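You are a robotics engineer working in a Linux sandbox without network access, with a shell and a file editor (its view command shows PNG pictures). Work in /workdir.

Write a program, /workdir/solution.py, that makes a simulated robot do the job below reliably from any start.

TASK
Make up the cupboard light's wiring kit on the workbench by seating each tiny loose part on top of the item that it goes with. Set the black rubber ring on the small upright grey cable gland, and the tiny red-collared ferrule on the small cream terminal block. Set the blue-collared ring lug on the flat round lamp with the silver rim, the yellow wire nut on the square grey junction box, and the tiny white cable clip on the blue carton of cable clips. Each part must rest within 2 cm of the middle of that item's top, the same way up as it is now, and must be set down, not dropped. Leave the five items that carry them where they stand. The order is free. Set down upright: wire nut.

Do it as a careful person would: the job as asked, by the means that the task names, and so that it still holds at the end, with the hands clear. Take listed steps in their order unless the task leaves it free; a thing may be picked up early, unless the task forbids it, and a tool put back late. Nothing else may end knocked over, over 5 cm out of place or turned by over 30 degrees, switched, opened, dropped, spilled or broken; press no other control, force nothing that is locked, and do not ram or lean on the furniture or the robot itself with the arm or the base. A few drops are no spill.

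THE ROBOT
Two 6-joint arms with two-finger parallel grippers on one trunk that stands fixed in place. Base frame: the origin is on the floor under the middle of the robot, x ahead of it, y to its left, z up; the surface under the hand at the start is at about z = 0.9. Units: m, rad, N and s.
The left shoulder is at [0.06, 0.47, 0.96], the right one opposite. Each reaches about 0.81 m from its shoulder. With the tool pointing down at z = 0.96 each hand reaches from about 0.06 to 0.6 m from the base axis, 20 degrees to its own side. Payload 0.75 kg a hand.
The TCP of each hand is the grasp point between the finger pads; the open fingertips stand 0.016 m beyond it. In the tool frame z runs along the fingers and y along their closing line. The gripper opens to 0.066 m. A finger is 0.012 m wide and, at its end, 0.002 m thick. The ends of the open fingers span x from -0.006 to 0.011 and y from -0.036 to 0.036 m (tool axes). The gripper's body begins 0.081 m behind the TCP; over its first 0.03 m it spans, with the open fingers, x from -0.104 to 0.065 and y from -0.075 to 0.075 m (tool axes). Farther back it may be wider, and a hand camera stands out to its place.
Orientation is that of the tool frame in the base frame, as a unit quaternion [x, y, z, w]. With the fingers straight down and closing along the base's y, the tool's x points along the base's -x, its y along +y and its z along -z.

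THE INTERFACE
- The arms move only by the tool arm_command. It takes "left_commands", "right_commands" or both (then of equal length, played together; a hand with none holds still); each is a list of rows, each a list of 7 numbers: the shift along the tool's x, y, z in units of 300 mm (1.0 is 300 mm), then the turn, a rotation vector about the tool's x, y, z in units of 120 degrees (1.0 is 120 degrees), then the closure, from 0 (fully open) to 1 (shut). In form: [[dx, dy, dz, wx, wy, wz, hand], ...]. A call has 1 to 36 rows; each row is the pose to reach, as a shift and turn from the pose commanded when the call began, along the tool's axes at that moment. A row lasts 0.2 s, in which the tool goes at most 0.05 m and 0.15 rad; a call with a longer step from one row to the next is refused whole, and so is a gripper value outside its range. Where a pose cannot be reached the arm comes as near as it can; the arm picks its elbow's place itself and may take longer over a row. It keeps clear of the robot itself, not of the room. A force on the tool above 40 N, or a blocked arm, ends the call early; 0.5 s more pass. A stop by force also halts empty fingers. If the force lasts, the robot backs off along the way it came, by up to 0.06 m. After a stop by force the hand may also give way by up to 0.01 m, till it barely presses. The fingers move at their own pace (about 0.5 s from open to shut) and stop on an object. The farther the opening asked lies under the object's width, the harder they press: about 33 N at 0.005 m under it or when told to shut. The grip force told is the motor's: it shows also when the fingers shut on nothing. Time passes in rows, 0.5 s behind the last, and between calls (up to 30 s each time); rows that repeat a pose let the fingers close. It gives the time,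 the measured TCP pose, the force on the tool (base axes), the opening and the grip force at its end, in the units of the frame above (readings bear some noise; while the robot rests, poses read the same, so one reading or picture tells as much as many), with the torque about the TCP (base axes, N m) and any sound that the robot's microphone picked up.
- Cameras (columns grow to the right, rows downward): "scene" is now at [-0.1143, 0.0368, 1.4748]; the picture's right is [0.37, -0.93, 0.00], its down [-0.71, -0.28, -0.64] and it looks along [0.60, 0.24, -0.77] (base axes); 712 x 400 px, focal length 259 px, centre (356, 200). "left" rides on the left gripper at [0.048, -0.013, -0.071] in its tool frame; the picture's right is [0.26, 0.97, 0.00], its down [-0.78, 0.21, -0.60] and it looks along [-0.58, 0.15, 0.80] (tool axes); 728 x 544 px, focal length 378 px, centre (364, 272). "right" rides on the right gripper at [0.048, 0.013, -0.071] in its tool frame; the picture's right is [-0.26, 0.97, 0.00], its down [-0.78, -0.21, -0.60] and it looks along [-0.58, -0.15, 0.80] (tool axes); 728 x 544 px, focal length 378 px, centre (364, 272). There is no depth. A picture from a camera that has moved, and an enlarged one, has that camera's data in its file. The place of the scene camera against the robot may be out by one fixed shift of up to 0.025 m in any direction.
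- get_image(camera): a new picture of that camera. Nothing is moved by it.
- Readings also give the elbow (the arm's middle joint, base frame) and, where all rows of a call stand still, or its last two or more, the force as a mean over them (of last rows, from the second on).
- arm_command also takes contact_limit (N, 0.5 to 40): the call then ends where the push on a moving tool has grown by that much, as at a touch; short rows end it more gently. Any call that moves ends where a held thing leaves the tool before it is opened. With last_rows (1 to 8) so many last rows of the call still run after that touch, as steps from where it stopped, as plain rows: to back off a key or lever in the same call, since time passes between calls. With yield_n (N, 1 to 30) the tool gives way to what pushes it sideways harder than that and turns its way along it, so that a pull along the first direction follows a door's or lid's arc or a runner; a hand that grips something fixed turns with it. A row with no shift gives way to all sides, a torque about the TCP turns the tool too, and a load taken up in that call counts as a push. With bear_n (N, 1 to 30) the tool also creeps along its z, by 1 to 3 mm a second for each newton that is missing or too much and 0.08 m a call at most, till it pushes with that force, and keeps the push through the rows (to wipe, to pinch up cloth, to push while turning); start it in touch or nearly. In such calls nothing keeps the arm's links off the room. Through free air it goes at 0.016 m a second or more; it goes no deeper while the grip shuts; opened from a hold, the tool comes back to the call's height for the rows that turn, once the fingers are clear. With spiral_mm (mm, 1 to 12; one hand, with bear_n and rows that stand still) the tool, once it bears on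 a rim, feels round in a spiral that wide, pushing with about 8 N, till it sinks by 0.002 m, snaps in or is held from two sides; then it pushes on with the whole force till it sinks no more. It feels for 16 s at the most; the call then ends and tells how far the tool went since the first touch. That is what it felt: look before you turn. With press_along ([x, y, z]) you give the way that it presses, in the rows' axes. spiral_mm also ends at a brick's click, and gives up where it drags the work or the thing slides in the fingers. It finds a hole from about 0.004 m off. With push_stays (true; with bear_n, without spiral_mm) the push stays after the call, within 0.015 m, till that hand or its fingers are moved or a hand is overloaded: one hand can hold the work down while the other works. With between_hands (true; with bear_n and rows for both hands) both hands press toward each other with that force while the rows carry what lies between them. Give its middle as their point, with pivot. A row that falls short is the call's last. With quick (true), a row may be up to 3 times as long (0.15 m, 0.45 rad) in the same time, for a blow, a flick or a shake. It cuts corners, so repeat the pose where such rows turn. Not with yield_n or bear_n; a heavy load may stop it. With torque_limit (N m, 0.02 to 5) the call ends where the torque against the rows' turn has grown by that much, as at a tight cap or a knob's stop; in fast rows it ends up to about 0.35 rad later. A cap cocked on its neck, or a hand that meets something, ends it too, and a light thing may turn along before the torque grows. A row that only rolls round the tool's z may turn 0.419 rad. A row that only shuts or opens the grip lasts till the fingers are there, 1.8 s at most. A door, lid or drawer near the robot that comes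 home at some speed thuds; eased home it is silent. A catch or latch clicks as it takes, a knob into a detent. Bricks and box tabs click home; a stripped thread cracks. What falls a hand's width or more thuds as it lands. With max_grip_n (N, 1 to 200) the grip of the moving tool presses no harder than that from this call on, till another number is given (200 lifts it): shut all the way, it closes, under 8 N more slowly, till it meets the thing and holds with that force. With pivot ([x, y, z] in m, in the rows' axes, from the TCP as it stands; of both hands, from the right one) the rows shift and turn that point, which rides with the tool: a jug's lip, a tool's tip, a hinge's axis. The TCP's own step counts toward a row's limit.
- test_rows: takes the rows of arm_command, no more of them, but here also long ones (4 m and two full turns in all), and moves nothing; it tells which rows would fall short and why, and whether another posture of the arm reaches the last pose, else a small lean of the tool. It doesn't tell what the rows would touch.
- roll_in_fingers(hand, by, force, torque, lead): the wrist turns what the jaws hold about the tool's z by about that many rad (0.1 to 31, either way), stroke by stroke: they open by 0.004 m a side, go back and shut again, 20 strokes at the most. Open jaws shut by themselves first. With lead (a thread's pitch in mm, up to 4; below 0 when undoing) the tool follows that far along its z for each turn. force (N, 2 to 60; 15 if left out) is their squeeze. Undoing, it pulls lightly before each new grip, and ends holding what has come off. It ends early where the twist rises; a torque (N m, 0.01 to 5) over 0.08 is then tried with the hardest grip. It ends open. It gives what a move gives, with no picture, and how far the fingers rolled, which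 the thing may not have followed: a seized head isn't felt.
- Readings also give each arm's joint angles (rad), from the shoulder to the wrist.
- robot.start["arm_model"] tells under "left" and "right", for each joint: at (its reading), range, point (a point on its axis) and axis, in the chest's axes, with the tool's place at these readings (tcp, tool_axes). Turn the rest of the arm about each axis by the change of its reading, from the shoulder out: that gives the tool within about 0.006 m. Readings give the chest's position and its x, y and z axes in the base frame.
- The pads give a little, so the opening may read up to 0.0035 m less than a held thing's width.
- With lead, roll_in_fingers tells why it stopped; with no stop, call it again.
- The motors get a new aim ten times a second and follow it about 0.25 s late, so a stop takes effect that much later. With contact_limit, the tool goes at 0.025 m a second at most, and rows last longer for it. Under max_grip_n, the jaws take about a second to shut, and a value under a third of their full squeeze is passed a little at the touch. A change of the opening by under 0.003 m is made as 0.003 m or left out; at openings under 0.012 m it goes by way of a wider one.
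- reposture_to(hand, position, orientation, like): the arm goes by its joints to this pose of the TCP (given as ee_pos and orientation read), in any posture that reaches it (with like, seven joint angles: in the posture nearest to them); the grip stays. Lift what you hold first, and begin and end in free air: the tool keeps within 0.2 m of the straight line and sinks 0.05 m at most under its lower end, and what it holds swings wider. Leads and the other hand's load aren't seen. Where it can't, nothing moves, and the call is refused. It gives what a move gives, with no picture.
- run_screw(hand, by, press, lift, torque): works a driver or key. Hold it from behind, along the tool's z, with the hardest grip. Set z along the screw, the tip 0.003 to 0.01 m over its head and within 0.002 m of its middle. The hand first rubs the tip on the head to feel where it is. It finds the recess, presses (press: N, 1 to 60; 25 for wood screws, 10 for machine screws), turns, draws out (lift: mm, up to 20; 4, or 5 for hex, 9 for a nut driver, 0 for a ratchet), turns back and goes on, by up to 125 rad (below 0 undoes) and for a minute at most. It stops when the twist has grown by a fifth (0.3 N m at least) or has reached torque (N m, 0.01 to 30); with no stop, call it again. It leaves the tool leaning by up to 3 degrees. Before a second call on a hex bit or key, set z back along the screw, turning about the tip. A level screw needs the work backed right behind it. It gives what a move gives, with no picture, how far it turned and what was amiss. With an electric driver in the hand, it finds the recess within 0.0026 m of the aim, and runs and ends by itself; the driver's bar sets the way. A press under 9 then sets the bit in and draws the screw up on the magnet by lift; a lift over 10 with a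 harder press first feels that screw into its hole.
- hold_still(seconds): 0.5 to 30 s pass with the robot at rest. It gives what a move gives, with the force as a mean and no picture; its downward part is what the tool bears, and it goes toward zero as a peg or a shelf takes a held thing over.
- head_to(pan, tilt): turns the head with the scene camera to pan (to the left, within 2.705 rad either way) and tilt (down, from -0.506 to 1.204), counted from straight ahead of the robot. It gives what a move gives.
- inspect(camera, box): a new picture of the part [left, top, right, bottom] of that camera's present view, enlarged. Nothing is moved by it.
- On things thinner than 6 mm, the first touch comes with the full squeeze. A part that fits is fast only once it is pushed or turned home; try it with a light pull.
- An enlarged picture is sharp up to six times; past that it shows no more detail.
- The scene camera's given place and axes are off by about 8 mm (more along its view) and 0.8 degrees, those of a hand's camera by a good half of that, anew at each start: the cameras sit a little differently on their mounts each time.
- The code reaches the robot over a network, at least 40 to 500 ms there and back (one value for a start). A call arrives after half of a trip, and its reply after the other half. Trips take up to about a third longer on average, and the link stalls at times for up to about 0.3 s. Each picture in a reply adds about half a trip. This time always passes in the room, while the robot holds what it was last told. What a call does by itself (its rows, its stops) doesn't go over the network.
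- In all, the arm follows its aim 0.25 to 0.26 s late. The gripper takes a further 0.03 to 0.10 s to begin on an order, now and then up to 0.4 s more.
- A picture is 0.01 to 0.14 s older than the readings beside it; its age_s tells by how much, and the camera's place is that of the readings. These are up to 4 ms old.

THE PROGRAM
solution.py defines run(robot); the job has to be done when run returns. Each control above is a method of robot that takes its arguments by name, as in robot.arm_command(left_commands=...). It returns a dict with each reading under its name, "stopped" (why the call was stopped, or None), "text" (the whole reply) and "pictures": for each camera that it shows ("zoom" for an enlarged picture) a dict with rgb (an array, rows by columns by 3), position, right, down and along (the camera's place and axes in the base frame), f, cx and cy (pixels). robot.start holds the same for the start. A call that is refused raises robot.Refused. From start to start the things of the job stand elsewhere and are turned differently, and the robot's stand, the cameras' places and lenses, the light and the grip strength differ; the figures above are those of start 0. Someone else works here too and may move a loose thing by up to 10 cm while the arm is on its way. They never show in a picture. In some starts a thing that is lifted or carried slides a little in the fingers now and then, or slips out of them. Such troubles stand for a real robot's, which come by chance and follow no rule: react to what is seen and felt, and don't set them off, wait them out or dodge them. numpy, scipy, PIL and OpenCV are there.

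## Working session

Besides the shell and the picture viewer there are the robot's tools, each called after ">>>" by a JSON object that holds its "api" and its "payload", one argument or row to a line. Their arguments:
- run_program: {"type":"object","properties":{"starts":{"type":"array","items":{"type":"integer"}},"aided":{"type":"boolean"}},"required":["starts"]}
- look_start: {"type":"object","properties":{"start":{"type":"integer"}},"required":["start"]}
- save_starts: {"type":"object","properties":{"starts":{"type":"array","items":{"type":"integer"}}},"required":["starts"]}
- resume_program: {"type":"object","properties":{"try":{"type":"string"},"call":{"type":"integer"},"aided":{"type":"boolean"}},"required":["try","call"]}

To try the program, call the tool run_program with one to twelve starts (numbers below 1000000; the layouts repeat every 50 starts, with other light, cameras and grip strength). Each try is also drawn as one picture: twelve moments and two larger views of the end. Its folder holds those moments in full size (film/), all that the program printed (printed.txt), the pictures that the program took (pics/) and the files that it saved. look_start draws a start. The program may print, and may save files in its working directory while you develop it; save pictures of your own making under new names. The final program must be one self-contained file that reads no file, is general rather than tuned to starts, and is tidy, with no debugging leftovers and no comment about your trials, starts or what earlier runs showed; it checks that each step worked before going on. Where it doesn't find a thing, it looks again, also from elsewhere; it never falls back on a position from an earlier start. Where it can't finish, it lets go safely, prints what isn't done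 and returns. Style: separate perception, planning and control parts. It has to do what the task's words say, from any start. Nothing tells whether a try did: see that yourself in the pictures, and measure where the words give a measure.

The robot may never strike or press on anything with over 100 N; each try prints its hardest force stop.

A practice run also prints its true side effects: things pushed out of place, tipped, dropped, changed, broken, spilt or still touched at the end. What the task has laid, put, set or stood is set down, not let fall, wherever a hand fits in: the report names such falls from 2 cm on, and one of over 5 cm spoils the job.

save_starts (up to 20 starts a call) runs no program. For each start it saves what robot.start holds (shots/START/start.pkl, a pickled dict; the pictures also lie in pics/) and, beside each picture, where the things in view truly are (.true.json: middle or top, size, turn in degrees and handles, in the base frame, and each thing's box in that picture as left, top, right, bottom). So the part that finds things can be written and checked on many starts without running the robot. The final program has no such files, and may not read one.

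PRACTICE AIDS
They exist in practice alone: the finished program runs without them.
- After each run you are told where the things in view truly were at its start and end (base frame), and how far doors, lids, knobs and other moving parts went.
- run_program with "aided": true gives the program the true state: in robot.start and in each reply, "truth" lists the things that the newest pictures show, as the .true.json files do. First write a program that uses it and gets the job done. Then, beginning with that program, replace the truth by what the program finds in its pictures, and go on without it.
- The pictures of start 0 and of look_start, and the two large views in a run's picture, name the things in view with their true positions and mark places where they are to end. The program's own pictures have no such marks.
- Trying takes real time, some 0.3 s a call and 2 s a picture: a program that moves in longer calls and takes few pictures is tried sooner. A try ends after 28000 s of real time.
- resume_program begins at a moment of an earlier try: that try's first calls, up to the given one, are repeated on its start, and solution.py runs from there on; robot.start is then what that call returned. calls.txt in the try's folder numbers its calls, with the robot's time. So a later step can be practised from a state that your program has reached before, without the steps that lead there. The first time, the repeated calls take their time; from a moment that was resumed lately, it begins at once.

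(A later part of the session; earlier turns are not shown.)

>>> {"api": "run_program", "payload": {
  "starts": [20,21,22,23,24,25,26,27,28,29],
  "aided": false
}}

```text
start 20: the program ran to its end; ended at 305 s after 172 calls; force stops 0; side effects: none; picture: runs/019_start20/film.png
truly, at the start (base frame, m): wire nut middle [0.302, -0.191, 0.911], turned 63.0 degrees; surface junction box middle [0.421, -0.272, 0.92], turned -29.0 degrees; ring lug middle [0.353, -0.012, 0.903], turned 127.0 degrees; cupboard downlight middle [0.477, -0.111, 0.906], turned 81.0 degrees; wire ferrule middle [0.486, -0.026, 0.903], turned 110.0 degrees; three way terminal strip middle [0.37, 0.05, 0.907], turned -29.0 degrees; grommet middle [0.323, 0.189, 0.903], turned -66.0 degrees; cable gland middle [0.44, 0.154, 0.915], turned -60.0 degrees; six millimetre cable clip middle [0.282, 0.275, 0.904], turned 105.0 degrees; cable clip box middle [0.395, 0.317, 0.927], turned 105.0 degrees; front panel dowel middle [0.584, 0.272, 0.931], slid to 0.0 (shut 0.0, open 0.01); hinge plate screw middle [0.637, -0.131, 0.928], turned to 0.0 degrees (shut 0.0, open 1080.0); middle panel dowel middle [0.664, 0.274, 0.931], slid to 0.0 (shut 0.0, open 0.01); misplaced screw middle [0.669, 0.079, 0.917], turned to 1080.0 degrees (shut 0.0, open 1080.0)
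truly, at the end (base frame, m): wire nut middle [0.421, -0.272, 0.951], turned 48.0 degrees; surface junction box middle [0.423, -0.271, 0.92], turned -29.0 degrees; ring lug middle [0.474, -0.104, 0.915], turned 74.0 degrees; cupboard downlight middle [0.469, -0.108, 0.906], turned 80.0 degrees; three way terminal strip middle [0.372, 0.048, 0.907], turned -30.0 degrees; grommet middle [0.44, 0.155, 0.933], turned -65.0 degrees; cable gland middle [0.441, 0.153, 0.915], turned -60.0 degrees; six millimetre cable clip middle [0.395, 0.317, 0.959], turned 120.0 degrees; cable clip box middle [0.395, 0.317, 0.927], turned 105.0 degrees; moisture meter power button middle [0.346, 0.695, 0.929], slid to -0.0 (shut 0.0, open 0.002); moisture meter middle [0.377, 0.702, 0.913], turned -78.0 degrees; press-in hinge middle [0.364, -0.753, 0.912], turned -10.0 degrees; distance meter power button middle [0.343, 0.793, 0.931], slid to -0.0 (shut 0.0, open 0.002); measure button middle [0.373, 0.79, 0.931], slid to -0.0 (shut 0.0, open 0.002); distance meter middle [0.37, 0.79, 0.914], turned -96.0 degrees; glue block middle [0.59, -0.62, 0.915], turned -76.0 degrees
truly, parts that move: front panel dowel slides from 0 (shut) to 10 (open) mm: 0 at the start, 0 to 0 on the way, 0 at the end; hinge plate screw turns from 0 (shut) to 1080 (open) degrees: 0 at the start, 0 to 0 on the way, 0 at the end; middle panel dowel slides from 0 (shut) to 10 (open) mm: 0 at the start, 0 to 0 on the way, 0 at the end; misplaced screw turns from 0 (shut) to 1080 (open) degrees: 1080 at the start, 1080 to 1080 on the way, 1080 at the end; moisture meter power button slides from 0 (shut) to 2 (open) mm: -0 at the start, -0 to -0 on the way, -0 at the end; distance meter power button slides from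 0 (shut) to 2 (open) mm: -0 at the start, -0 to -0 on the way, -0 at the end; measure button slides from 0 (shut) to 2 (open) mm: -0 at the start, -0 to -0 on the way, -0 at the end; back runner screw turns from 0 (shut) to 1080 (open) degrees: 0 at the start, 0 to 0 on the way, 0 at the end

start 21: the program ran to its end; ended at 386 s after 191 calls; force stops 0; side effects: none; picture: runs/019_start21/film.png
truly, at the start (base frame, m): wire nut middle [0.496, -0.106, 0.911], turned -161.0 degrees; surface junction box middle [0.467, -0.238, 0.92], turned -106.0 degrees; ring lug middle [0.33, -0.177, 0.903], turned -77.0 degrees; cupboard downlight middle [0.455, -0.03, 0.906], turned 121.0 degrees; wire ferrule middle [0.433, 0.064, 0.903], turned -79.0 degrees; three way terminal strip middle [0.468, 0.059, 0.907], turned 74.0 degrees; grommet middle [0.339, 0.148, 0.903], turned 174.0 degrees; cable gland middle [0.411, 0.195, 0.915], turned 93.0 degrees; six millimetre cable clip middle [0.321, 0.246, 0.904], turned -134.0 degrees; cable clip box middle [0.438, 0.273, 0.927], turned 177.0 degrees; front panel dowel middle [0.584, 0.272, 0.931], slid to 0.0 (shut 0.0, open 0.01); hinge plate screw middle [0.637, -0.132, 0.928], turned to 0.0 degrees (shut 0.0, open 1080.0); misplaced screw middle [0.669, 0.079, 0.917], turned to 1080.0 degrees (shut 0.0, open 1080.0)
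truly, at the end (base frame, m): wire nut middle [0.468, -0.235, 0.951], turned -176.0 degrees; surface junction box middle [0.467, -0.237, 0.92], turned -106.0 degrees; cupboard downlight middle [0.456, -0.03, 0.906], turned 120.0 degrees; wire ferrule middle [0.47, 0.057, 0.917], turned -75.0 degrees; three way terminal strip middle [0.469, 0.057, 0.907], turned 74.0 degrees; grommet middle [0.411, 0.197, 0.933], turned 175.0 degrees; cable gland middle [0.412, 0.194, 0.915], turned 93.0 degrees; six millimetre cable clip middle [0.438, 0.272, 0.959], turned -75.0 degrees; cable clip box middle [0.438, 0.273, 0.927], turned 177.0 degrees; moisture meter power button middle [0.347, 0.695, 0.929], slid to -0.0 (shut 0.0, open 0.002); moisture meter middle [0.377, 0.701, 0.913], turned -78.0 degrees; press-in hinge middle [0.364, -0.753, 0.912], turned -10.0 degrees; distance meter power button middle [0.344, 0.793, 0.931], slid to -0.0 (shut 0.0, open 0.002); measure button middle [0.373, 0.79, 0.931], slid to -0.0 (shut 0.0, open 0.002); distance meter middle [0.37, 0.79, 0.914], turned -96.0 degrees; glue block middle [0.59, -0.62, 0.915], turned -76.0 degrees
truly, parts that move: front panel dowel slides from 0 (shut) to 10 (open) mm: 0 at the start, 0 to 0 on the way, 0 at the end; hinge plate screw turns from 0 (shut) to 1080 (open) degrees: 0 at the start, 0 to 0 on the way, 0 at the end; misplaced screw turns from 0 (shut) to 1080 (open) degrees: 1080 at the start, 1080 to 1080 on the way, 1080 at the end; middle panel dowel slides from 0 (shut) to 10 (open) mm: 0 at the start, 0 to 0 on the way, 0 at the end; moisture meter power button slides from 0 (shut) to 2 (open) mm: -0 at the start, -0 to -0 on the way, -0 at the end; distance meter power button slides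 from 0 (shut) to 2 (open) mm: -0 at the start, -0 to -0 on the way, -0 at the end; measure button slides from 0 (shut) to 2 (open) mm: -0 at the start, -0 to -0 on the way, -0 at the end; front runner screw turns from 0 (shut) to 1080 (open) degrees: 0 at the start, 0 to 0 on the way, 0 at the end

start 22: the program ran to its end; ended at 285 s after 165 calls; force stops 0; side effects: none; picture: runs/019_start22/film.png
truly, at the start (base frame, m): wire nut middle [0.351, -0.198, 0.911], turned 54.0 degrees; surface junction box middle [0.486, -0.259, 0.92], turned -180.0 degrees; ring lug middle [0.346, -0.26, 0.903], turned 89.0 degrees; cupboard downlight middle [0.357, -0.126, 0.906], turned -62.0 degrees; wire ferrule middle [0.279, 0.014, 0.903], turned 69.0 degrees; three way terminal strip middle [0.506, 0.095, 0.907], turned 48.0 degrees; grommet middle [0.341, 0.031, 0.903], turned -11.0 degrees; cable gland middle [0.456, 0.201, 0.915], turned -26.0 degrees; six millimetre cable clip middle [0.432, 0.032, 0.904], turned -91.0 degrees; cable clip box middle [0.462, 0.327, 0.927], turned -174.0 degrees; front panel dowel middle [0.584, 0.222, 0.931], slid to 0.0 (shut 0.0, open 0.01); hinge plate screw middle [0.637, -0.181, 0.928], turned to 0.0 degrees (shut 0.0, open 1080.0); misplaced screw middle [0.669, 0.029, 0.917], turned to 1080.0 degrees (shut 0.0, open 1080.0); middle panel dowel middle [0.664, 0.224, 0.931], slid to 0.0 (shut 0.0, open 0.01)
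truly, at the end (base frame, m): wire nut middle [0.487, -0.258, 0.951], turned 39.0 degrees; surface junction box middle [0.487, -0.259, 0.92], turned -180.0 degrees; ring lug middle [0.36, -0.121, 0.915], turned 91.0 degrees; cupboard downlight middle [0.357, -0.126, 0.906], turned -62.0 degrees; three way terminal strip middle [0.504, 0.094, 0.907], turned 48.0 degrees; grommet middle [0.456, 0.201, 0.933], turned 19.0 degrees; cable gland middle [0.457, 0.201, 0.915], turned -26.0 degrees; six millimetre cable clip middle [0.462, 0.327, 0.959], turned -45.0 degrees; cable clip box middle [0.462, 0.327, 0.927], turned -174.0 degrees; moisture meter power button middle [0.346, 0.645, 0.929], slid to -0.0 (shut 0.0, open 0.002); moisture meter middle [0.377, 0.652, 0.913], turned -78.0 degrees; distance meter power button middle [0.343, 0.743, 0.931], slid to -0.0 (shut 0.0, open 0.002); measure button middle [0.373, 0.74, 0.931], slid to -0.0 (shut 0.0, open 0.002); distance meter middle [0.37, 0.74, 0.914], turned -96.0 degrees; press-in hinge middle [0.364, -0.803, 0.912], turned -10.0 degrees; rubber mallet middle [0.345, 0.911, 0.927], turned -87.0 degrees
truly, parts that move: front panel dowel slides from 0 (shut) to 10 (open) mm: 0 at the start, 0 to 0 on the way, 0 at the end; hinge plate screw turns from 0 (shut) to 1080 (open) degrees: 0 at the start, 0 to 0 on the way, 0 at the end; misplaced screw turns from 0 (shut) to 1080 (open) degrees: 1080 at the start, 1080 to 1080 on the way, 1080 at the end; middle panel dowel slides from 0 (shut) to 10 (open) mm: 0 at the start, 0 to 0 on the way, 0 at the end; moisture meter power button slides from 0 (shut) to 2 (open) mm: -0 at the start, -0 to -0 on the way, -0 at the end; distance meter power button slides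 from 0 (shut) to 2 (open) mm: -0 at the start, -0 to -0 on the way, -0 at the end; measure button slides from 0 (shut) to 2 (open) mm: -0 at the start, -0 to -0 on the way, -0 at the end; back runner screw turns from 0 (shut) to 1080 (open) degrees: 0 at the start, 0 to 0 on the way, 0 at the end

start 23: the program ran to its end; ended at 329 s after 161 calls; force stops 0; side effects: none; picture: runs/019_start23/film.png
truly, at the start (base frame, m): wire nut middle [0.329, -0.061, 0.911], turned -134.0 degrees; surface junction box middle [0.456, -0.132, 0.92], turned -134.0 degrees; ring lug middle [0.368, -0.104, 0.903], turned -3.0 degrees; cupboard downlight middle [0.413, 0.023, 0.906], turned 105.0 degrees; wire ferrule middle [0.333, 0.104, 0.903], turned 165.0 degrees; three way terminal strip middle [0.508, -0.017, 0.907], turned -25.0 degrees; grommet middle [0.291, 0.161, 0.903], turned 51.0 degrees; cable gland middle [0.463, 0.141, 0.915], turned -66.0 degrees; six millimetre cable clip middle [0.302, 0.112, 0.904], turned 163.0 degrees; cable clip box middle [0.463, 0.332, 0.927], turned -173.0 degrees; hinge plate screw middle [0.637, -0.132, 0.928], turned to 0.0 degrees (shut 0.0, open 1080.0); front panel dowel middle [0.584, 0.272, 0.931], slid to 0.0 (shut 0.0, open 0.01)
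truly, at the end (base frame, m): wire nut middle [0.455, -0.131, 0.951], turned -150.0 degrees; surface junction box middle [0.455, -0.13, 0.92], turned -135.0 degrees; cupboard downlight middle [0.413, 0.025, 0.906], turned 105.0 degrees; three way terminal strip middle [0.509, -0.019, 0.907], turned -25.0 degrees; grommet middle [0.464, 0.142, 0.933], turned 65.0 degrees; cable gland middle [0.464, 0.14, 0.915], turned -66.0 degrees; six millimetre cable clip middle [0.462, 0.331, 0.959], turned -165.0 degrees; cable clip box middle [0.463, 0.332, 0.927], turned -173.0 degrees; moisture meter middle [0.377, 0.701, 0.913], turned -78.0 degrees; press-in hinge middle [0.364, -0.753, 0.912], turned -10.0 degrees; distance meter power button middle [0.344, 0.793, 0.931], slid to -0.0 (shut 0.0, open 0.002); measure button middle [0.373, 0.79, 0.931], slid to -0.0 (shut 0.0, open 0.002); distance meter middle [0.37, 0.79, 0.914], turned -96.0 degrees; glue block middle [0.59, -0.62, 0.915], turned -76.0 degrees; press-in hinge middle [0.334, -0.904, 0.912], turned 6.0 degrees; rubber mallet middle [0.345, 0.961, 0.927], turned -87.0 degrees
truly, parts that move: hinge plate screw turns from 0 (shut) to 1080 (open) degrees: 0 at the start, 0 to 0 on the way, 0 at the end; front panel dowel slides from 0 (shut) to 10 (open) mm: 0 at the start, 0 to 0 on the way, 0 at the end; middle panel dowel slides from 0 (shut) to 10 (open) mm: 0 at the start, 0 to 0 on the way, 0 at the end; distance meter power button slides from 0 (shut) to 2 (open) mm: -0 at the start, -0 to -0 on the way, -0 at the end; measure button slides from 0 (shut) to 2 (open) mm: -0 at the start, -0 to -0 on the way, -0 at the end; misplaced screw turns from 0 (shut) to 1080 (open) degrees: 1080 at the start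, 1080 to 1080 on the way, 1080 at the end; cam lock turns from 0 (shut) to 180 (open) degrees: 0 at the start, 0 to 0 on the way, 0 at the end; back runner screw turns from 0 (shut) to 1080 (open) degrees: 0 at the start, 0 to 0 on the way, 0 at the end

start 24: the program ran to its end; ended at 295 s after 174 calls; force stops 0; side effects: none; picture: runs/019_start24/film.png
truly, at the start (base frame, m): wire nut middle [0.322, -0.242, 0.911], turned 71.0 degrees; surface junction box middle [0.459, -0.147, 0.92], turned -60.0 degrees; ring lug middle [0.295, 0.071, 0.903], turned -66.0 degrees; cupboard downlight middle [0.473, 0.019, 0.906], turned -55.0 degrees; wire ferrule middle [0.369, 0.062, 0.903], turned -155.0 degrees; three way terminal strip middle [0.386, 0.118, 0.907], turned 85.0 degrees; grommet middle [0.515, 0.18, 0.903], turned 102.0 degrees; cable gland middle [0.367, 0.215, 0.915], turned -122.0 degrees; cable clip box middle [0.399, 0.332, 0.927], turned 40.0 degrees; front panel dowel middle [0.584, 0.322, 0.931], slid to 0.0 (shut 0.0, open 0.01); middle panel dowel middle [0.664, 0.324, 0.931], slid to 0.0 (shut 0.0, open 0.01); hinge plate screw middle [0.637, -0.082, 0.928], turned to 0.0 degrees (shut 0.0, open 1080.0); hinge plate screw thread middle [0.637, -0.082, 0.923], slid to 0.0 (shut 0.0, open 0.009); cabinet side panel middle [0.7, 0.1, 0.913], turned -88.0 degrees; oak worktop offcut middle [0.64, 0.54, 0.914], turned -88.0 degrees; front runner screw middle [0.777, 0.292, 0.931], turned to 0.0 degrees (shut 0.0, open 1080.0)
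truly, at the end (base frame, m): wire nut middle [0.457, -0.147, 0.951], turned 71.0 degrees; surface junction box middle [0.459, -0.147, 0.92], turned -60.0 degrees; cupboard downlight middle [0.475, 0.018, 0.906], turned -55.0 degrees; three way terminal strip middle [0.387, 0.117, 0.907], turned 85.0 degrees; grommet middle [0.367, 0.214, 0.933], turned 103.0 degrees; cable gland middle [0.369, 0.213, 0.915], turned -122.0 degrees; six millimetre cable clip middle [0.401, 0.332, 0.959], turned -30.0 degrees; cable clip box middle [0.399, 0.331, 0.927], turned 40.0 degrees; press-in hinge middle [0.364, -0.703, 0.912], turned -10.0 degrees; moisture meter power button middle [0.347, 0.745, 0.929], slid to -0.0 (shut 0.0, open 0.002); moisture meter middle [0.377, 0.751, 0.913], turned -78.0 degrees; distance meter power button middle [0.344, 0.843, 0.931], slid to -0.0 (shut 0.0, open 0.002); measure button middle [0.373, 0.84, 0.931], slid to -0.0 (shut 0.0, open 0.002); press-in hinge middle [0.334, -0.854, 0.912], turned 6.0 degrees; distance meter middle [0.37, 0.84, 0.914], turned -96.0 degrees; glue block middle [0.59, -0.57, 0.915], turned -76.0 degrees
truly, parts that move: front panel dowel slides from 0 (shut) to 10 (open) mm: 0 at the start, 0 to 0 on the way, 0 at the end; middle panel dowel slides from 0 (shut) to 10 (open) mm: 0 at the start, 0 to 0 on the way, 0 at the end; hinge plate screw turns from 0 (shut) to 1080 (open) degrees: 0 at the start, 0 to 0 on the way, 0 at the end; hinge plate screw thread slides from 0 (shut) to 9 (open) mm: 0 at the start, 0 to 0 on the way, 0 at the end; front runner screw turns from 0 (shut) to 1080 (open) degrees: 0 at the start, 0 to 0 on the way, 0 at the end; moisture meter power button slides from 0 (shut)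 to 2 (open) mm: -0 at the start, -0 to -0 on the way, -0 at the end; distance meter power button slides from 0 (shut) to 2 (open) mm: -0 at the start, -0 to -0 on the way, -0 at the end; measure button slides from 0 (shut) to 2 (open) mm: -0 at the start, -0 to -0 on the way, -0 at the end
Trouble: the cable clip is out of reach.

start 25: the program ran to its end; ended at 336 s after 173 calls; force stops 0; side effects: none; picture: runs/019_start25/film.png
truly, at the start (base frame, m): wire nut middle [0.439, -0.254, 0.911], turned -138.0 degrees; surface junction box middle [0.523, -0.166, 0.92], turned 126.0 degrees; ring lug middle [0.328, -0.148, 0.903], turned 178.0 degrees; cupboard downlight middle [0.425, -0.035, 0.906], turned -95.0 degrees; wire ferrule middle [0.351, -0.07, 0.903], turned -24.0 degrees; three way terminal strip middle [0.513, 0.158, 0.907], turned 131.0 degrees; grommet middle [0.431, 0.032, 0.903], turned 7.0 degrees; cable gland middle [0.519, 0.1, 0.915], turned -152.0 degrees; six millimetre cable clip middle [0.44, 0.167, 0.904], turned -78.0 degrees; cable clip box middle [0.451, 0.363, 0.927], turned -1.0 degrees; front panel dowel middle [0.634, 0.272, 0.931], slid to 0.0 (shut 0.0, open 0.01); hinge plate screw middle [0.687, -0.132, 0.928], turned to 0.0 degrees (shut 0.0, open 1080.0); middle panel dowel middle [0.714, 0.274, 0.931], slid to 0.0 (shut 0.0, open 0.01)
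truly, at the end (base frame, m): wire nut middle [0.526, -0.164, 0.951], turned -139.0 degrees; surface junction box middle [0.524, -0.166, 0.92], turned 126.0 degrees; ring lug middle [0.422, -0.038, 0.915], turned -135.0 degrees; cupboard downlight middle [0.426, -0.034, 0.906], turned -95.0 degrees; three way terminal strip middle [0.515, 0.156, 0.907], turned 131.0 degrees; grommet middle [0.519, 0.1, 0.933], turned 36.0 degrees; cable gland middle [0.521, 0.099, 0.915], turned -152.0 degrees; six millimetre cable clip middle [0.451, 0.362, 0.959], turned -45.0 degrees; cable clip box middle [0.451, 0.363, 0.927], turned -1.0 degrees; moisture meter power button middle [0.397, 0.695, 0.929], slid to -0.0 (shut 0.0, open 0.002); moisture meter middle [0.427, 0.701, 0.913], turned -78.0 degrees; press-in hinge middle [0.414, -0.753, 0.912], turned -10.0 degrees; distance meter power button middle [0.394, 0.793, 0.931], slid to -0.0 (shut 0.0, open 0.002); measure button middle [0.423, 0.79, 0.931], slid to -0.0 (shut 0.0, open 0.002); distance meter middle [0.42, 0.79, 0.914], turned -96.0 degrees; press-in hinge middle [0.384, -0.904, 0.912], turned 6.0 degrees
truly, parts that move: front panel dowel slides from 0 (shut) to 10 (open) mm: 0 at the start, 0 to 0 on the way, 0 at the end; hinge plate screw turns from 0 (shut) to 1080 (open) degrees: 0 at the start, 0 to 0 on the way, 0 at the end; middle panel dowel slides from 0 (shut) to 10 (open) mm: 0 at the start, 0 to 0 on the way, 0 at the end; moisture meter power button slides from 0 (shut) to 2 (open) mm: -0 at the start, -0 to -0 on the way, -0 at the end; distance meter power button slides from 0 (shut) to 2 (open) mm: -0 at the start, -0 to -0 on the way, -0 at the end; measure button slides from 0 (shut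) to 2 (open) mm: -0 at the start, -0 to -0 on the way, -0 at the end; misplaced screw turns from 0 (shut) to 1080 (open) degrees: 1080 at the start, 1080 to 1080 on the way, 1080 at the end; cam lock turns from 0 (shut) to 180 (open) degrees: 0 at the start, 0 to 0 on the way, 0 at the end

start 26: the program ran to its end; ended at 311 s after 177 calls; force stops 0; side effects: none; picture: runs/019_start26/film.png
truly, at the start (base frame, m): wire nut middle [0.326, -0.168, 0.911], turned -67.0 degrees; surface junction box middle [0.476, -0.152, 0.92], turned 95.0 degrees; ring lug middle [0.301, -0.009, 0.903], turned 12.0 degrees; cupboard downlight middle [0.478, -0.001, 0.906], turned 2.0 degrees; three way terminal strip middle [0.383, 0.068, 0.907], turned -25.0 degrees; grommet middle [0.308, 0.113, 0.903], turned 126.0 degrees; cable gland middle [0.401, 0.17, 0.915], turned -129.0 degrees; six millimetre cable clip middle [0.464, 0.184, 0.904], turned 36.0 degrees; cable clip box middle [0.435, 0.3, 0.927], turned -119.0 degrees; front panel dowel middle [0.584, 0.272, 0.931], slid to 0.0 (shut 0.0, open 0.01); hinge plate screw middle [0.637, -0.132, 0.928], turned to 0.0 degrees (shut 0.0, open 1080.0); middle panel dowel middle [0.664, 0.274, 0.931], slid to 0.0 (shut 0.0, open 0.01); misplaced screw middle [0.669, 0.079, 0.917], turned to 1080.0 degrees (shut 0.0, open 1080.0)
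truly, at the end (base frame, m): wire nut middle [0.477, -0.151, 0.951], turned -83.0 degrees; surface junction box middle [0.477, -0.15, 0.92], turned 95.0 degrees; cupboard downlight middle [0.478, 0.0, 0.906], turned 2.0 degrees; three way terminal strip middle [0.384, 0.067, 0.907], turned -25.0 degrees; grommet middle [0.401, 0.171, 0.933], turned 141.0 degrees; cable gland middle [0.402, 0.169, 0.915], turned -129.0 degrees; six millimetre cable clip middle [0.434, 0.301, 0.959], turned 14.0 degrees; cable clip box middle [0.435, 0.3, 0.927], turned -119.0 degrees; moisture meter middle [0.377, 0.701, 0.913], turned -78.0 degrees; press-in hinge middle [0.364, -0.753, 0.912], turned -10.0 degrees; measure button middle [0.373, 0.79, 0.931], slid to -0.0 (shut 0.0, open 0.002); distance meter middle [0.37, 0.79, 0.914], turned -96.0 degrees; glue block middle [0.59, -0.62, 0.915], turned -76.0 degrees; press-in hinge middle [0.334, -0.904, 0.912], turned 6.0 degrees; rubber mallet middle [0.345, 0.961, 0.927], turned -87.0 degrees; oak worktop offcut middle [0.64, 0.49, 0.914], turned -88.0 degrees
truly, parts that move: front panel dowel slides from 0 (shut) to 10 (open) mm: 0 at the start, 0 to 0 on the way, 0 at the end; hinge plate screw turns from 0 (shut) to 1080 (open) degrees: 0 at the start, 0 to 0 on the way, 0 at the end; middle panel dowel slides from 0 (shut) to 10 (open) mm: 0 at the start, 0 to 0 on the way, 0 at the end; misplaced screw turns from 0 (shut) to 1080 (open) degrees: 1080 at the start, 1080 to 1080 on the way, 1080 at the end; measure button slides from 0 (shut) to 2 (open) mm: -0 at the start, -0 to -0 on the way, -0 at the end; cam lock turns from 0 (shut) to 180 (open) degrees: 0 at the start, 0 to 0 on the way, 0 at the end; back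 runner screw turns from 0 (shut) to 1080 (open) degrees: 0 at the start, 0 to 0 on the way, 0 at the end; back runner screw thread slides from 0 (shut) to 9 (open) mm: 0 at the start, 0 to 0 on the way, 0 at the end
Trouble: the ferrule is not where it was.

start 27: the program ran to its end; ended at 368 s after 179 calls; force stops 0; side effects: none; picture: runs/019_start27/film.png
truly, at the start (base frame, m): wire nut middle [0.292, -0.273, 0.911], turned 87.0 degrees; surface junction box middle [0.414, -0.292, 0.92], turned 102.0 degrees; ring lug middle [0.406, -0.194, 0.903], turned -17.0 degrees; cupboard downlight middle [0.464, -0.119, 0.906], turned -153.0 degrees; wire ferrule middle [0.313, -0.018, 0.903], turned -43.0 degrees; three way terminal strip middle [0.475, -0.024, 0.907], turned -60.0 degrees; grommet middle [0.394, -0.055, 0.903], turned 91.0 degrees; cable gland middle [0.421, 0.193, 0.915], turned -65.0 degrees; six millimetre cable clip middle [0.433, 0.154, 0.904], turned -31.0 degrees; cable clip box middle [0.451, 0.287, 0.927], turned -61.0 degrees; front panel dowel middle [0.584, 0.222, 0.931], slid to 0.0 (shut 0.0, open 0.01); hinge plate screw middle [0.637, -0.182, 0.928], turned to 0.0 degrees (shut 0.0, open 1080.0); middle panel dowel middle [0.664, 0.224, 0.931], slid to 0.0 (shut 0.0, open 0.01); misplaced screw middle [0.669, 0.029, 0.917], turned to 1080.0 degrees (shut 0.0, open 1080.0)
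truly, at the end (base frame, m): wire nut middle [0.414, -0.29, 0.951], turned 73.0 degrees; surface junction box middle [0.415, -0.29, 0.92], turned 101.0 degrees; ring lug middle [0.47, -0.119, 0.915], turned 0.0 degrees; cupboard downlight middle [0.465, -0.118, 0.906], turned -153.0 degrees; three way terminal strip middle [0.477, -0.028, 0.907], turned -61.0 degrees; grommet middle [0.422, 0.193, 0.933], turned 150.0 degrees; cable gland middle [0.424, 0.191, 0.915], turned -66.0 degrees; six millimetre cable clip middle [0.452, 0.287, 0.959], turned -15.0 degrees; cable clip box middle [0.451, 0.286, 0.927], turned -61.0 degrees; moisture meter power button middle [0.347, 0.645, 0.929], slid to -0.0 (shut 0.0, open 0.002); moisture meter middle [0.377, 0.651, 0.913], turned -78.0 degrees; distance meter power button middle [0.344, 0.743, 0.931], slid to -0.0 (shut 0.0, open 0.002); measure button middle [0.373, 0.74, 0.931], slid to -0.0 (shut 0.0, open 0.002); distance meter middle [0.37, 0.74, 0.914], turned -96.0 degrees; press-in hinge middle [0.364, -0.803, 0.912], turned -10.0 degrees; rubber mallet middle [0.345, 0.911, 0.927], turned -87.0 degrees
truly, parts that move: front panel dowel slides from 0 (shut) to 10 (open) mm: 0 at the start, 0 to 0 on the way, 0 at the end; hinge plate screw turns from 0 (shut) to 1080 (open) degrees: 0 at the start, 0 to 0 on the way, 0 at the end; middle panel dowel slides from 0 (shut) to 10 (open) mm: 0 at the start, 0 to 0 on the way, 0 at the end; misplaced screw turns from 0 (shut) to 1080 (open) degrees: 1080 at the start, 1080 to 1080 on the way, 1080 at the end; moisture meter power button slides from 0 (shut) to 2 (open) mm: -0 at the start, -0 to -0 on the way, -0 at the end; distance meter power button slides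 from 0 (shut) to 2 (open) mm: -0 at the start, -0 to -0 on the way, -0 at the end; measure button slides from 0 (shut) to 2 (open) mm: -0 at the start, -0 to -0 on the way, -0 at the end; back runner screw turns from 0 (shut) to 1080 (open) degrees: 0 at the start, 0 to 0 on the way, 0 at the end

start 28: the program ran to its end; ended at 296 s after 179 calls; force stops 0; side effects: none; picture: runs/019_start28/film.png
truly, at the start (base frame, m): wire nut middle [0.28, -0.269, 0.911], turned 7.0 degrees; surface junction box middle [0.475, -0.306, 0.92], turned 23.0 degrees; ring lug middle [0.359, -0.189, 0.903], turned 144.0 degrees; cupboard downlight middle [0.404, -0.083, 0.906], turned 82.0 degrees; wire ferrule middle [0.352, 0.047, 0.903], turned -28.0 degrees; three way terminal strip middle [0.454, -0.011, 0.907], turned 81.0 degrees; grommet middle [0.454, 0.17, 0.903], turned 110.0 degrees; cable gland middle [0.504, 0.219, 0.915], turned 143.0 degrees; six millimetre cable clip middle [0.324, 0.332, 0.904], turned 50.0 degrees; cable clip box middle [0.455, 0.323, 0.927], turned -121.0 degrees; front panel dowel middle [0.584, 0.272, 0.931], slid to 0.0 (shut 0.0, open 0.01); hinge plate screw middle [0.637, -0.132, 0.928], turned to 0.0 degrees (shut 0.0, open 1080.0); hinge plate screw thread middle [0.637, -0.132, 0.923], slid to 0.0 (shut 0.0, open 0.009); misplaced screw middle [0.669, 0.079, 0.917], turned to 1080.0 degrees (shut 0.0, open 1080.0)
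truly, at the end (base frame, m): wire nut middle [0.472, -0.308, 0.951], turned -8.0 degrees; surface junction box middle [0.476, -0.306, 0.92], turned 23.0 degrees; ring lug middle [0.397, -0.083, 0.915], turned -180.0 degrees; cupboard downlight middle [0.404, -0.083, 0.906], turned 82.0 degrees; three way terminal strip middle [0.455, -0.012, 0.907], turned 81.0 degrees; grommet middle [0.504, 0.219, 0.933], turned 114.0 degrees; cable gland middle [0.506, 0.219, 0.915], turned 143.0 degrees; six millimetre cable clip middle [0.454, 0.323, 0.959], turned 29.0 degrees; cable clip box middle [0.455, 0.324, 0.927], turned -121.0 degrees; moisture meter power button middle [0.347, 0.695, 0.929], slid to -0.0 (shut 0.0, open 0.002); moisture meter middle [0.377, 0.701, 0.913], turned -78.0 degrees; press-in hinge middle [0.364, -0.753, 0.912], turned -10.0 degrees; distance meter power button middle [0.344, 0.793, 0.931], slid to -0.0 (shut 0.0, open 0.002); measure button middle [0.373, 0.79, 0.931], slid to -0.0 (shut 0.0, open 0.002); distance meter middle [0.37, 0.79, 0.914], turned -96.0 degrees; glue block middle [0.59, -0.62, 0.915], turned -76.0 degrees
truly, parts that move: front panel dowel slides from 0 (shut) to 10 (open) mm: 0 at the start, 0 to 0 on the way, 0 at the end; hinge plate screw turns from 0 (shut) to 1080 (open) degrees: 0 at the start, 0 to 0 on the way, 0 at the end; hinge plate screw thread slides from 0 (shut) to 9 (open) mm: 0 at the start, 0 to 0 on the way, 0 at the end; misplaced screw turns from 0 (shut) to 1080 (open) degrees: 1080 at the start, 1080 to 1080 on the way, 1080 at the end; middle panel dowel slides from 0 (shut) to 10 (open) mm: 0 at the start, 0 to 0 on the way, 0 at the end; moisture meter power button slides from 0 (shut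) to 2 (open) mm: -0 at the start, -0 to -0 on the way, -0 at the end; distance meter power button slides from 0 (shut) to 2 (open) mm: -0 at the start, -0 to -0 on the way, -0 at the end; measure button slides from 0 (shut) to 2 (open) mm: -0 at the start, -0 to -0 on the way, -0 at the end
Trouble: the rubber ring is not where it was.

start 29: the program ran to its end; ended at 324 s after 181 calls; force stops 0; side effects: none; picture: runs/019_start29/film.png
truly, at the start (base frame, m): wire nut middle [0.337, -0.149, 0.911], turned 176.0 degrees; surface junction box middle [0.52, -0.175, 0.92], turned 119.0 degrees; ring lug middle [0.355, 0.028, 0.903], turned -67.0 degrees; cupboard downlight middle [0.516, -0.018, 0.906], turned 149.0 degrees; wire ferrule middle [0.459, 0.196, 0.903], turned 96.0 degrees; three way terminal strip middle [0.559, 0.1, 0.907], turned -142.0 degrees; grommet middle [0.419, 0.137, 0.903], turned 153.0 degrees; cable gland middle [0.559, 0.16, 0.915], turned -74.0 degrees; six millimetre cable clip middle [0.511, 0.204, 0.904], turned -104.0 degrees; cable clip box middle [0.508, 0.287, 0.927], turned 112.0 degrees; front panel dowel middle [0.634, 0.322, 0.931], slid to 0.0 (shut 0.0, open 0.01); middle panel dowel middle [0.714, 0.324, 0.931], slid to 0.0 (shut 0.0, open 0.01); hinge plate screw middle [0.687, -0.082, 0.928], turned to 0.0 degrees (shut 0.0, open 1080.0); oak worktop offcut middle [0.69, 0.54, 0.914], turned -88.0 degrees; cabinet side panel middle [0.75, 0.1, 0.913], turned -88.0 degrees
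truly, at the end (base frame, m): wire nut middle [0.52, -0.173, 0.951], turned 161.0 degrees; surface junction box middle [0.521, -0.174, 0.92], turned 119.0 degrees; cupboard downlight middle [0.518, -0.016, 0.906], turned 149.0 degrees; three way terminal strip middle [0.561, 0.097, 0.907], turned -142.0 degrees; grommet middle [0.559, 0.159, 0.933], turned 168.0 degrees; cable gland middle [0.559, 0.159, 0.915], turned -74.0 degrees; six millimetre cable clip middle [0.507, 0.288, 0.959], turned -105.0 degrees; cable clip box middle [0.508, 0.287, 0.927], turned 112.0 degrees; press-in hinge middle [0.414, -0.703, 0.912], turned -10.0 degrees; moisture meter middle [0.427, 0.751, 0.913], turned -78.0 degrees; measure button middle [0.423, 0.84, 0.931], slid to -0.0 (shut 0.0, open 0.002); distance meter middle [0.42, 0.84, 0.914], turned -96.0 degrees; press-in hinge middle [0.384, -0.854, 0.912], turned 6.0 degrees; glue block middle [0.64, -0.57, 0.915], turned -76.0 degrees; rubber mallet middle [0.395, 1.011, 0.927], turned -87.0 degrees; bar handle middle [0.45, -0.95, 0.905], turned -20.0 degrees
truly, parts that move: front panel dowel slides from 0 (shut) to 10 (open) mm: 0 at the start, 0 to 0 on the way, 0 at the end; middle panel dowel slides from 0 (shut) to 10 (open) mm: 0 at the start, 0 to 0 on the way, 0 at the end; hinge plate screw turns from 0 (shut) to 1080 (open) degrees: 0 at the start, 0 to 0 on the way, 0 at the end; measure button slides from 0 (shut) to 2 (open) mm: -0 at the start, -0 to -0 on the way, -0 at the end; misplaced screw turns from 0 (shut) to 1080 (open) degrees: 1080 at the start, 1080 to 1080 on the way, 1080 at the end; back runner screw turns from 0 (shut) to 1080 (open) degrees: 0 at the start, 0 to 0 on the way, 0 at the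 end; back runner screw thread slides from 0 (shut) to 9 (open) mm: 0 at the start, 0 to 0 on the way, 0 at the end; hinge plate screw thread slides from 0 (shut) to 9 (open) mm: 0 at the start, 0 to 0 on the way, 0 at the end
```

```bash
cd /workdir; ls; ls runs | tail -20; ls runs/019_start20; ls runs/019_start20/pics | head -80; wc -l solution.py src/*.py
```

```text
dev
pics
runs
shots
solution.py
src
src_v1
src_v2
src_v3
src_v4
start0
016_start3056
016_start3109
016_start3162
017_start4008
017_start4060
017_start4114
018_start5000
018_start5061
018_start5116
018_start5168
019_start20
019_start21
019_start22
019_start23
019_start24
019_start25
019_start26
019_start27
019_start28
019_start29
calls.txt
film
film.png
pics
printed.txt
solution.py
000_left.json
000_left.png
000_right.json
000_right.png
000_scene.json
000_scene.png
010_scene.json
010_scene.png
011_zoom.json
011_zoom.png
012_zoom.json
012_zoom.png
013_zoom.json
013_zoom.png
017_left.json
017_left.png
021_left.json
021_left.png
025_left.json
025_left.png
030_left.json
030_left.png
033_left.json
033_left.png
039_left.json
039_left.png
044_left.json
044_left.png
057_left.json
057_left.png
060_left.json
060_left.png
063_left.json
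063_left.png
069_left.json
069_left.png
074_left.json
074_left.png
090_left.json
090_left.png
096_right.json
096_right.png
100_right.json
100_right.png
104_right.json
104_right.png
109_right.json
109_right.png
111_right.json
111_right.png
121_right.json
121_right.png
126_right.json
126_right.png
137_right.json
137_right.png
140_right.json
140_right.png
143_right.json
143_right.png
149_right.json
149_right.png
154_right.json
154_right.png
164_right.json
164_right.png
170_left.json
170_left.png
172_left.json
172_left.png
178_left.json
178_left.png
184_left.json
184_left.png
189_left.json
189_left.png
198_left.json
198_left.png
202_scene.json
202_scene.png
  1409 solution.py
    58 src/00_head.py
    92 src/05_things.py
    82 src/07_robot.py
   316 src/10_percep.py
   132 src/20_calib.py
   118 src/25_lookout.py
   231 src/30_plan.py
   178 src/40_control.py
   202 src/50_job.py
  2818 total
```

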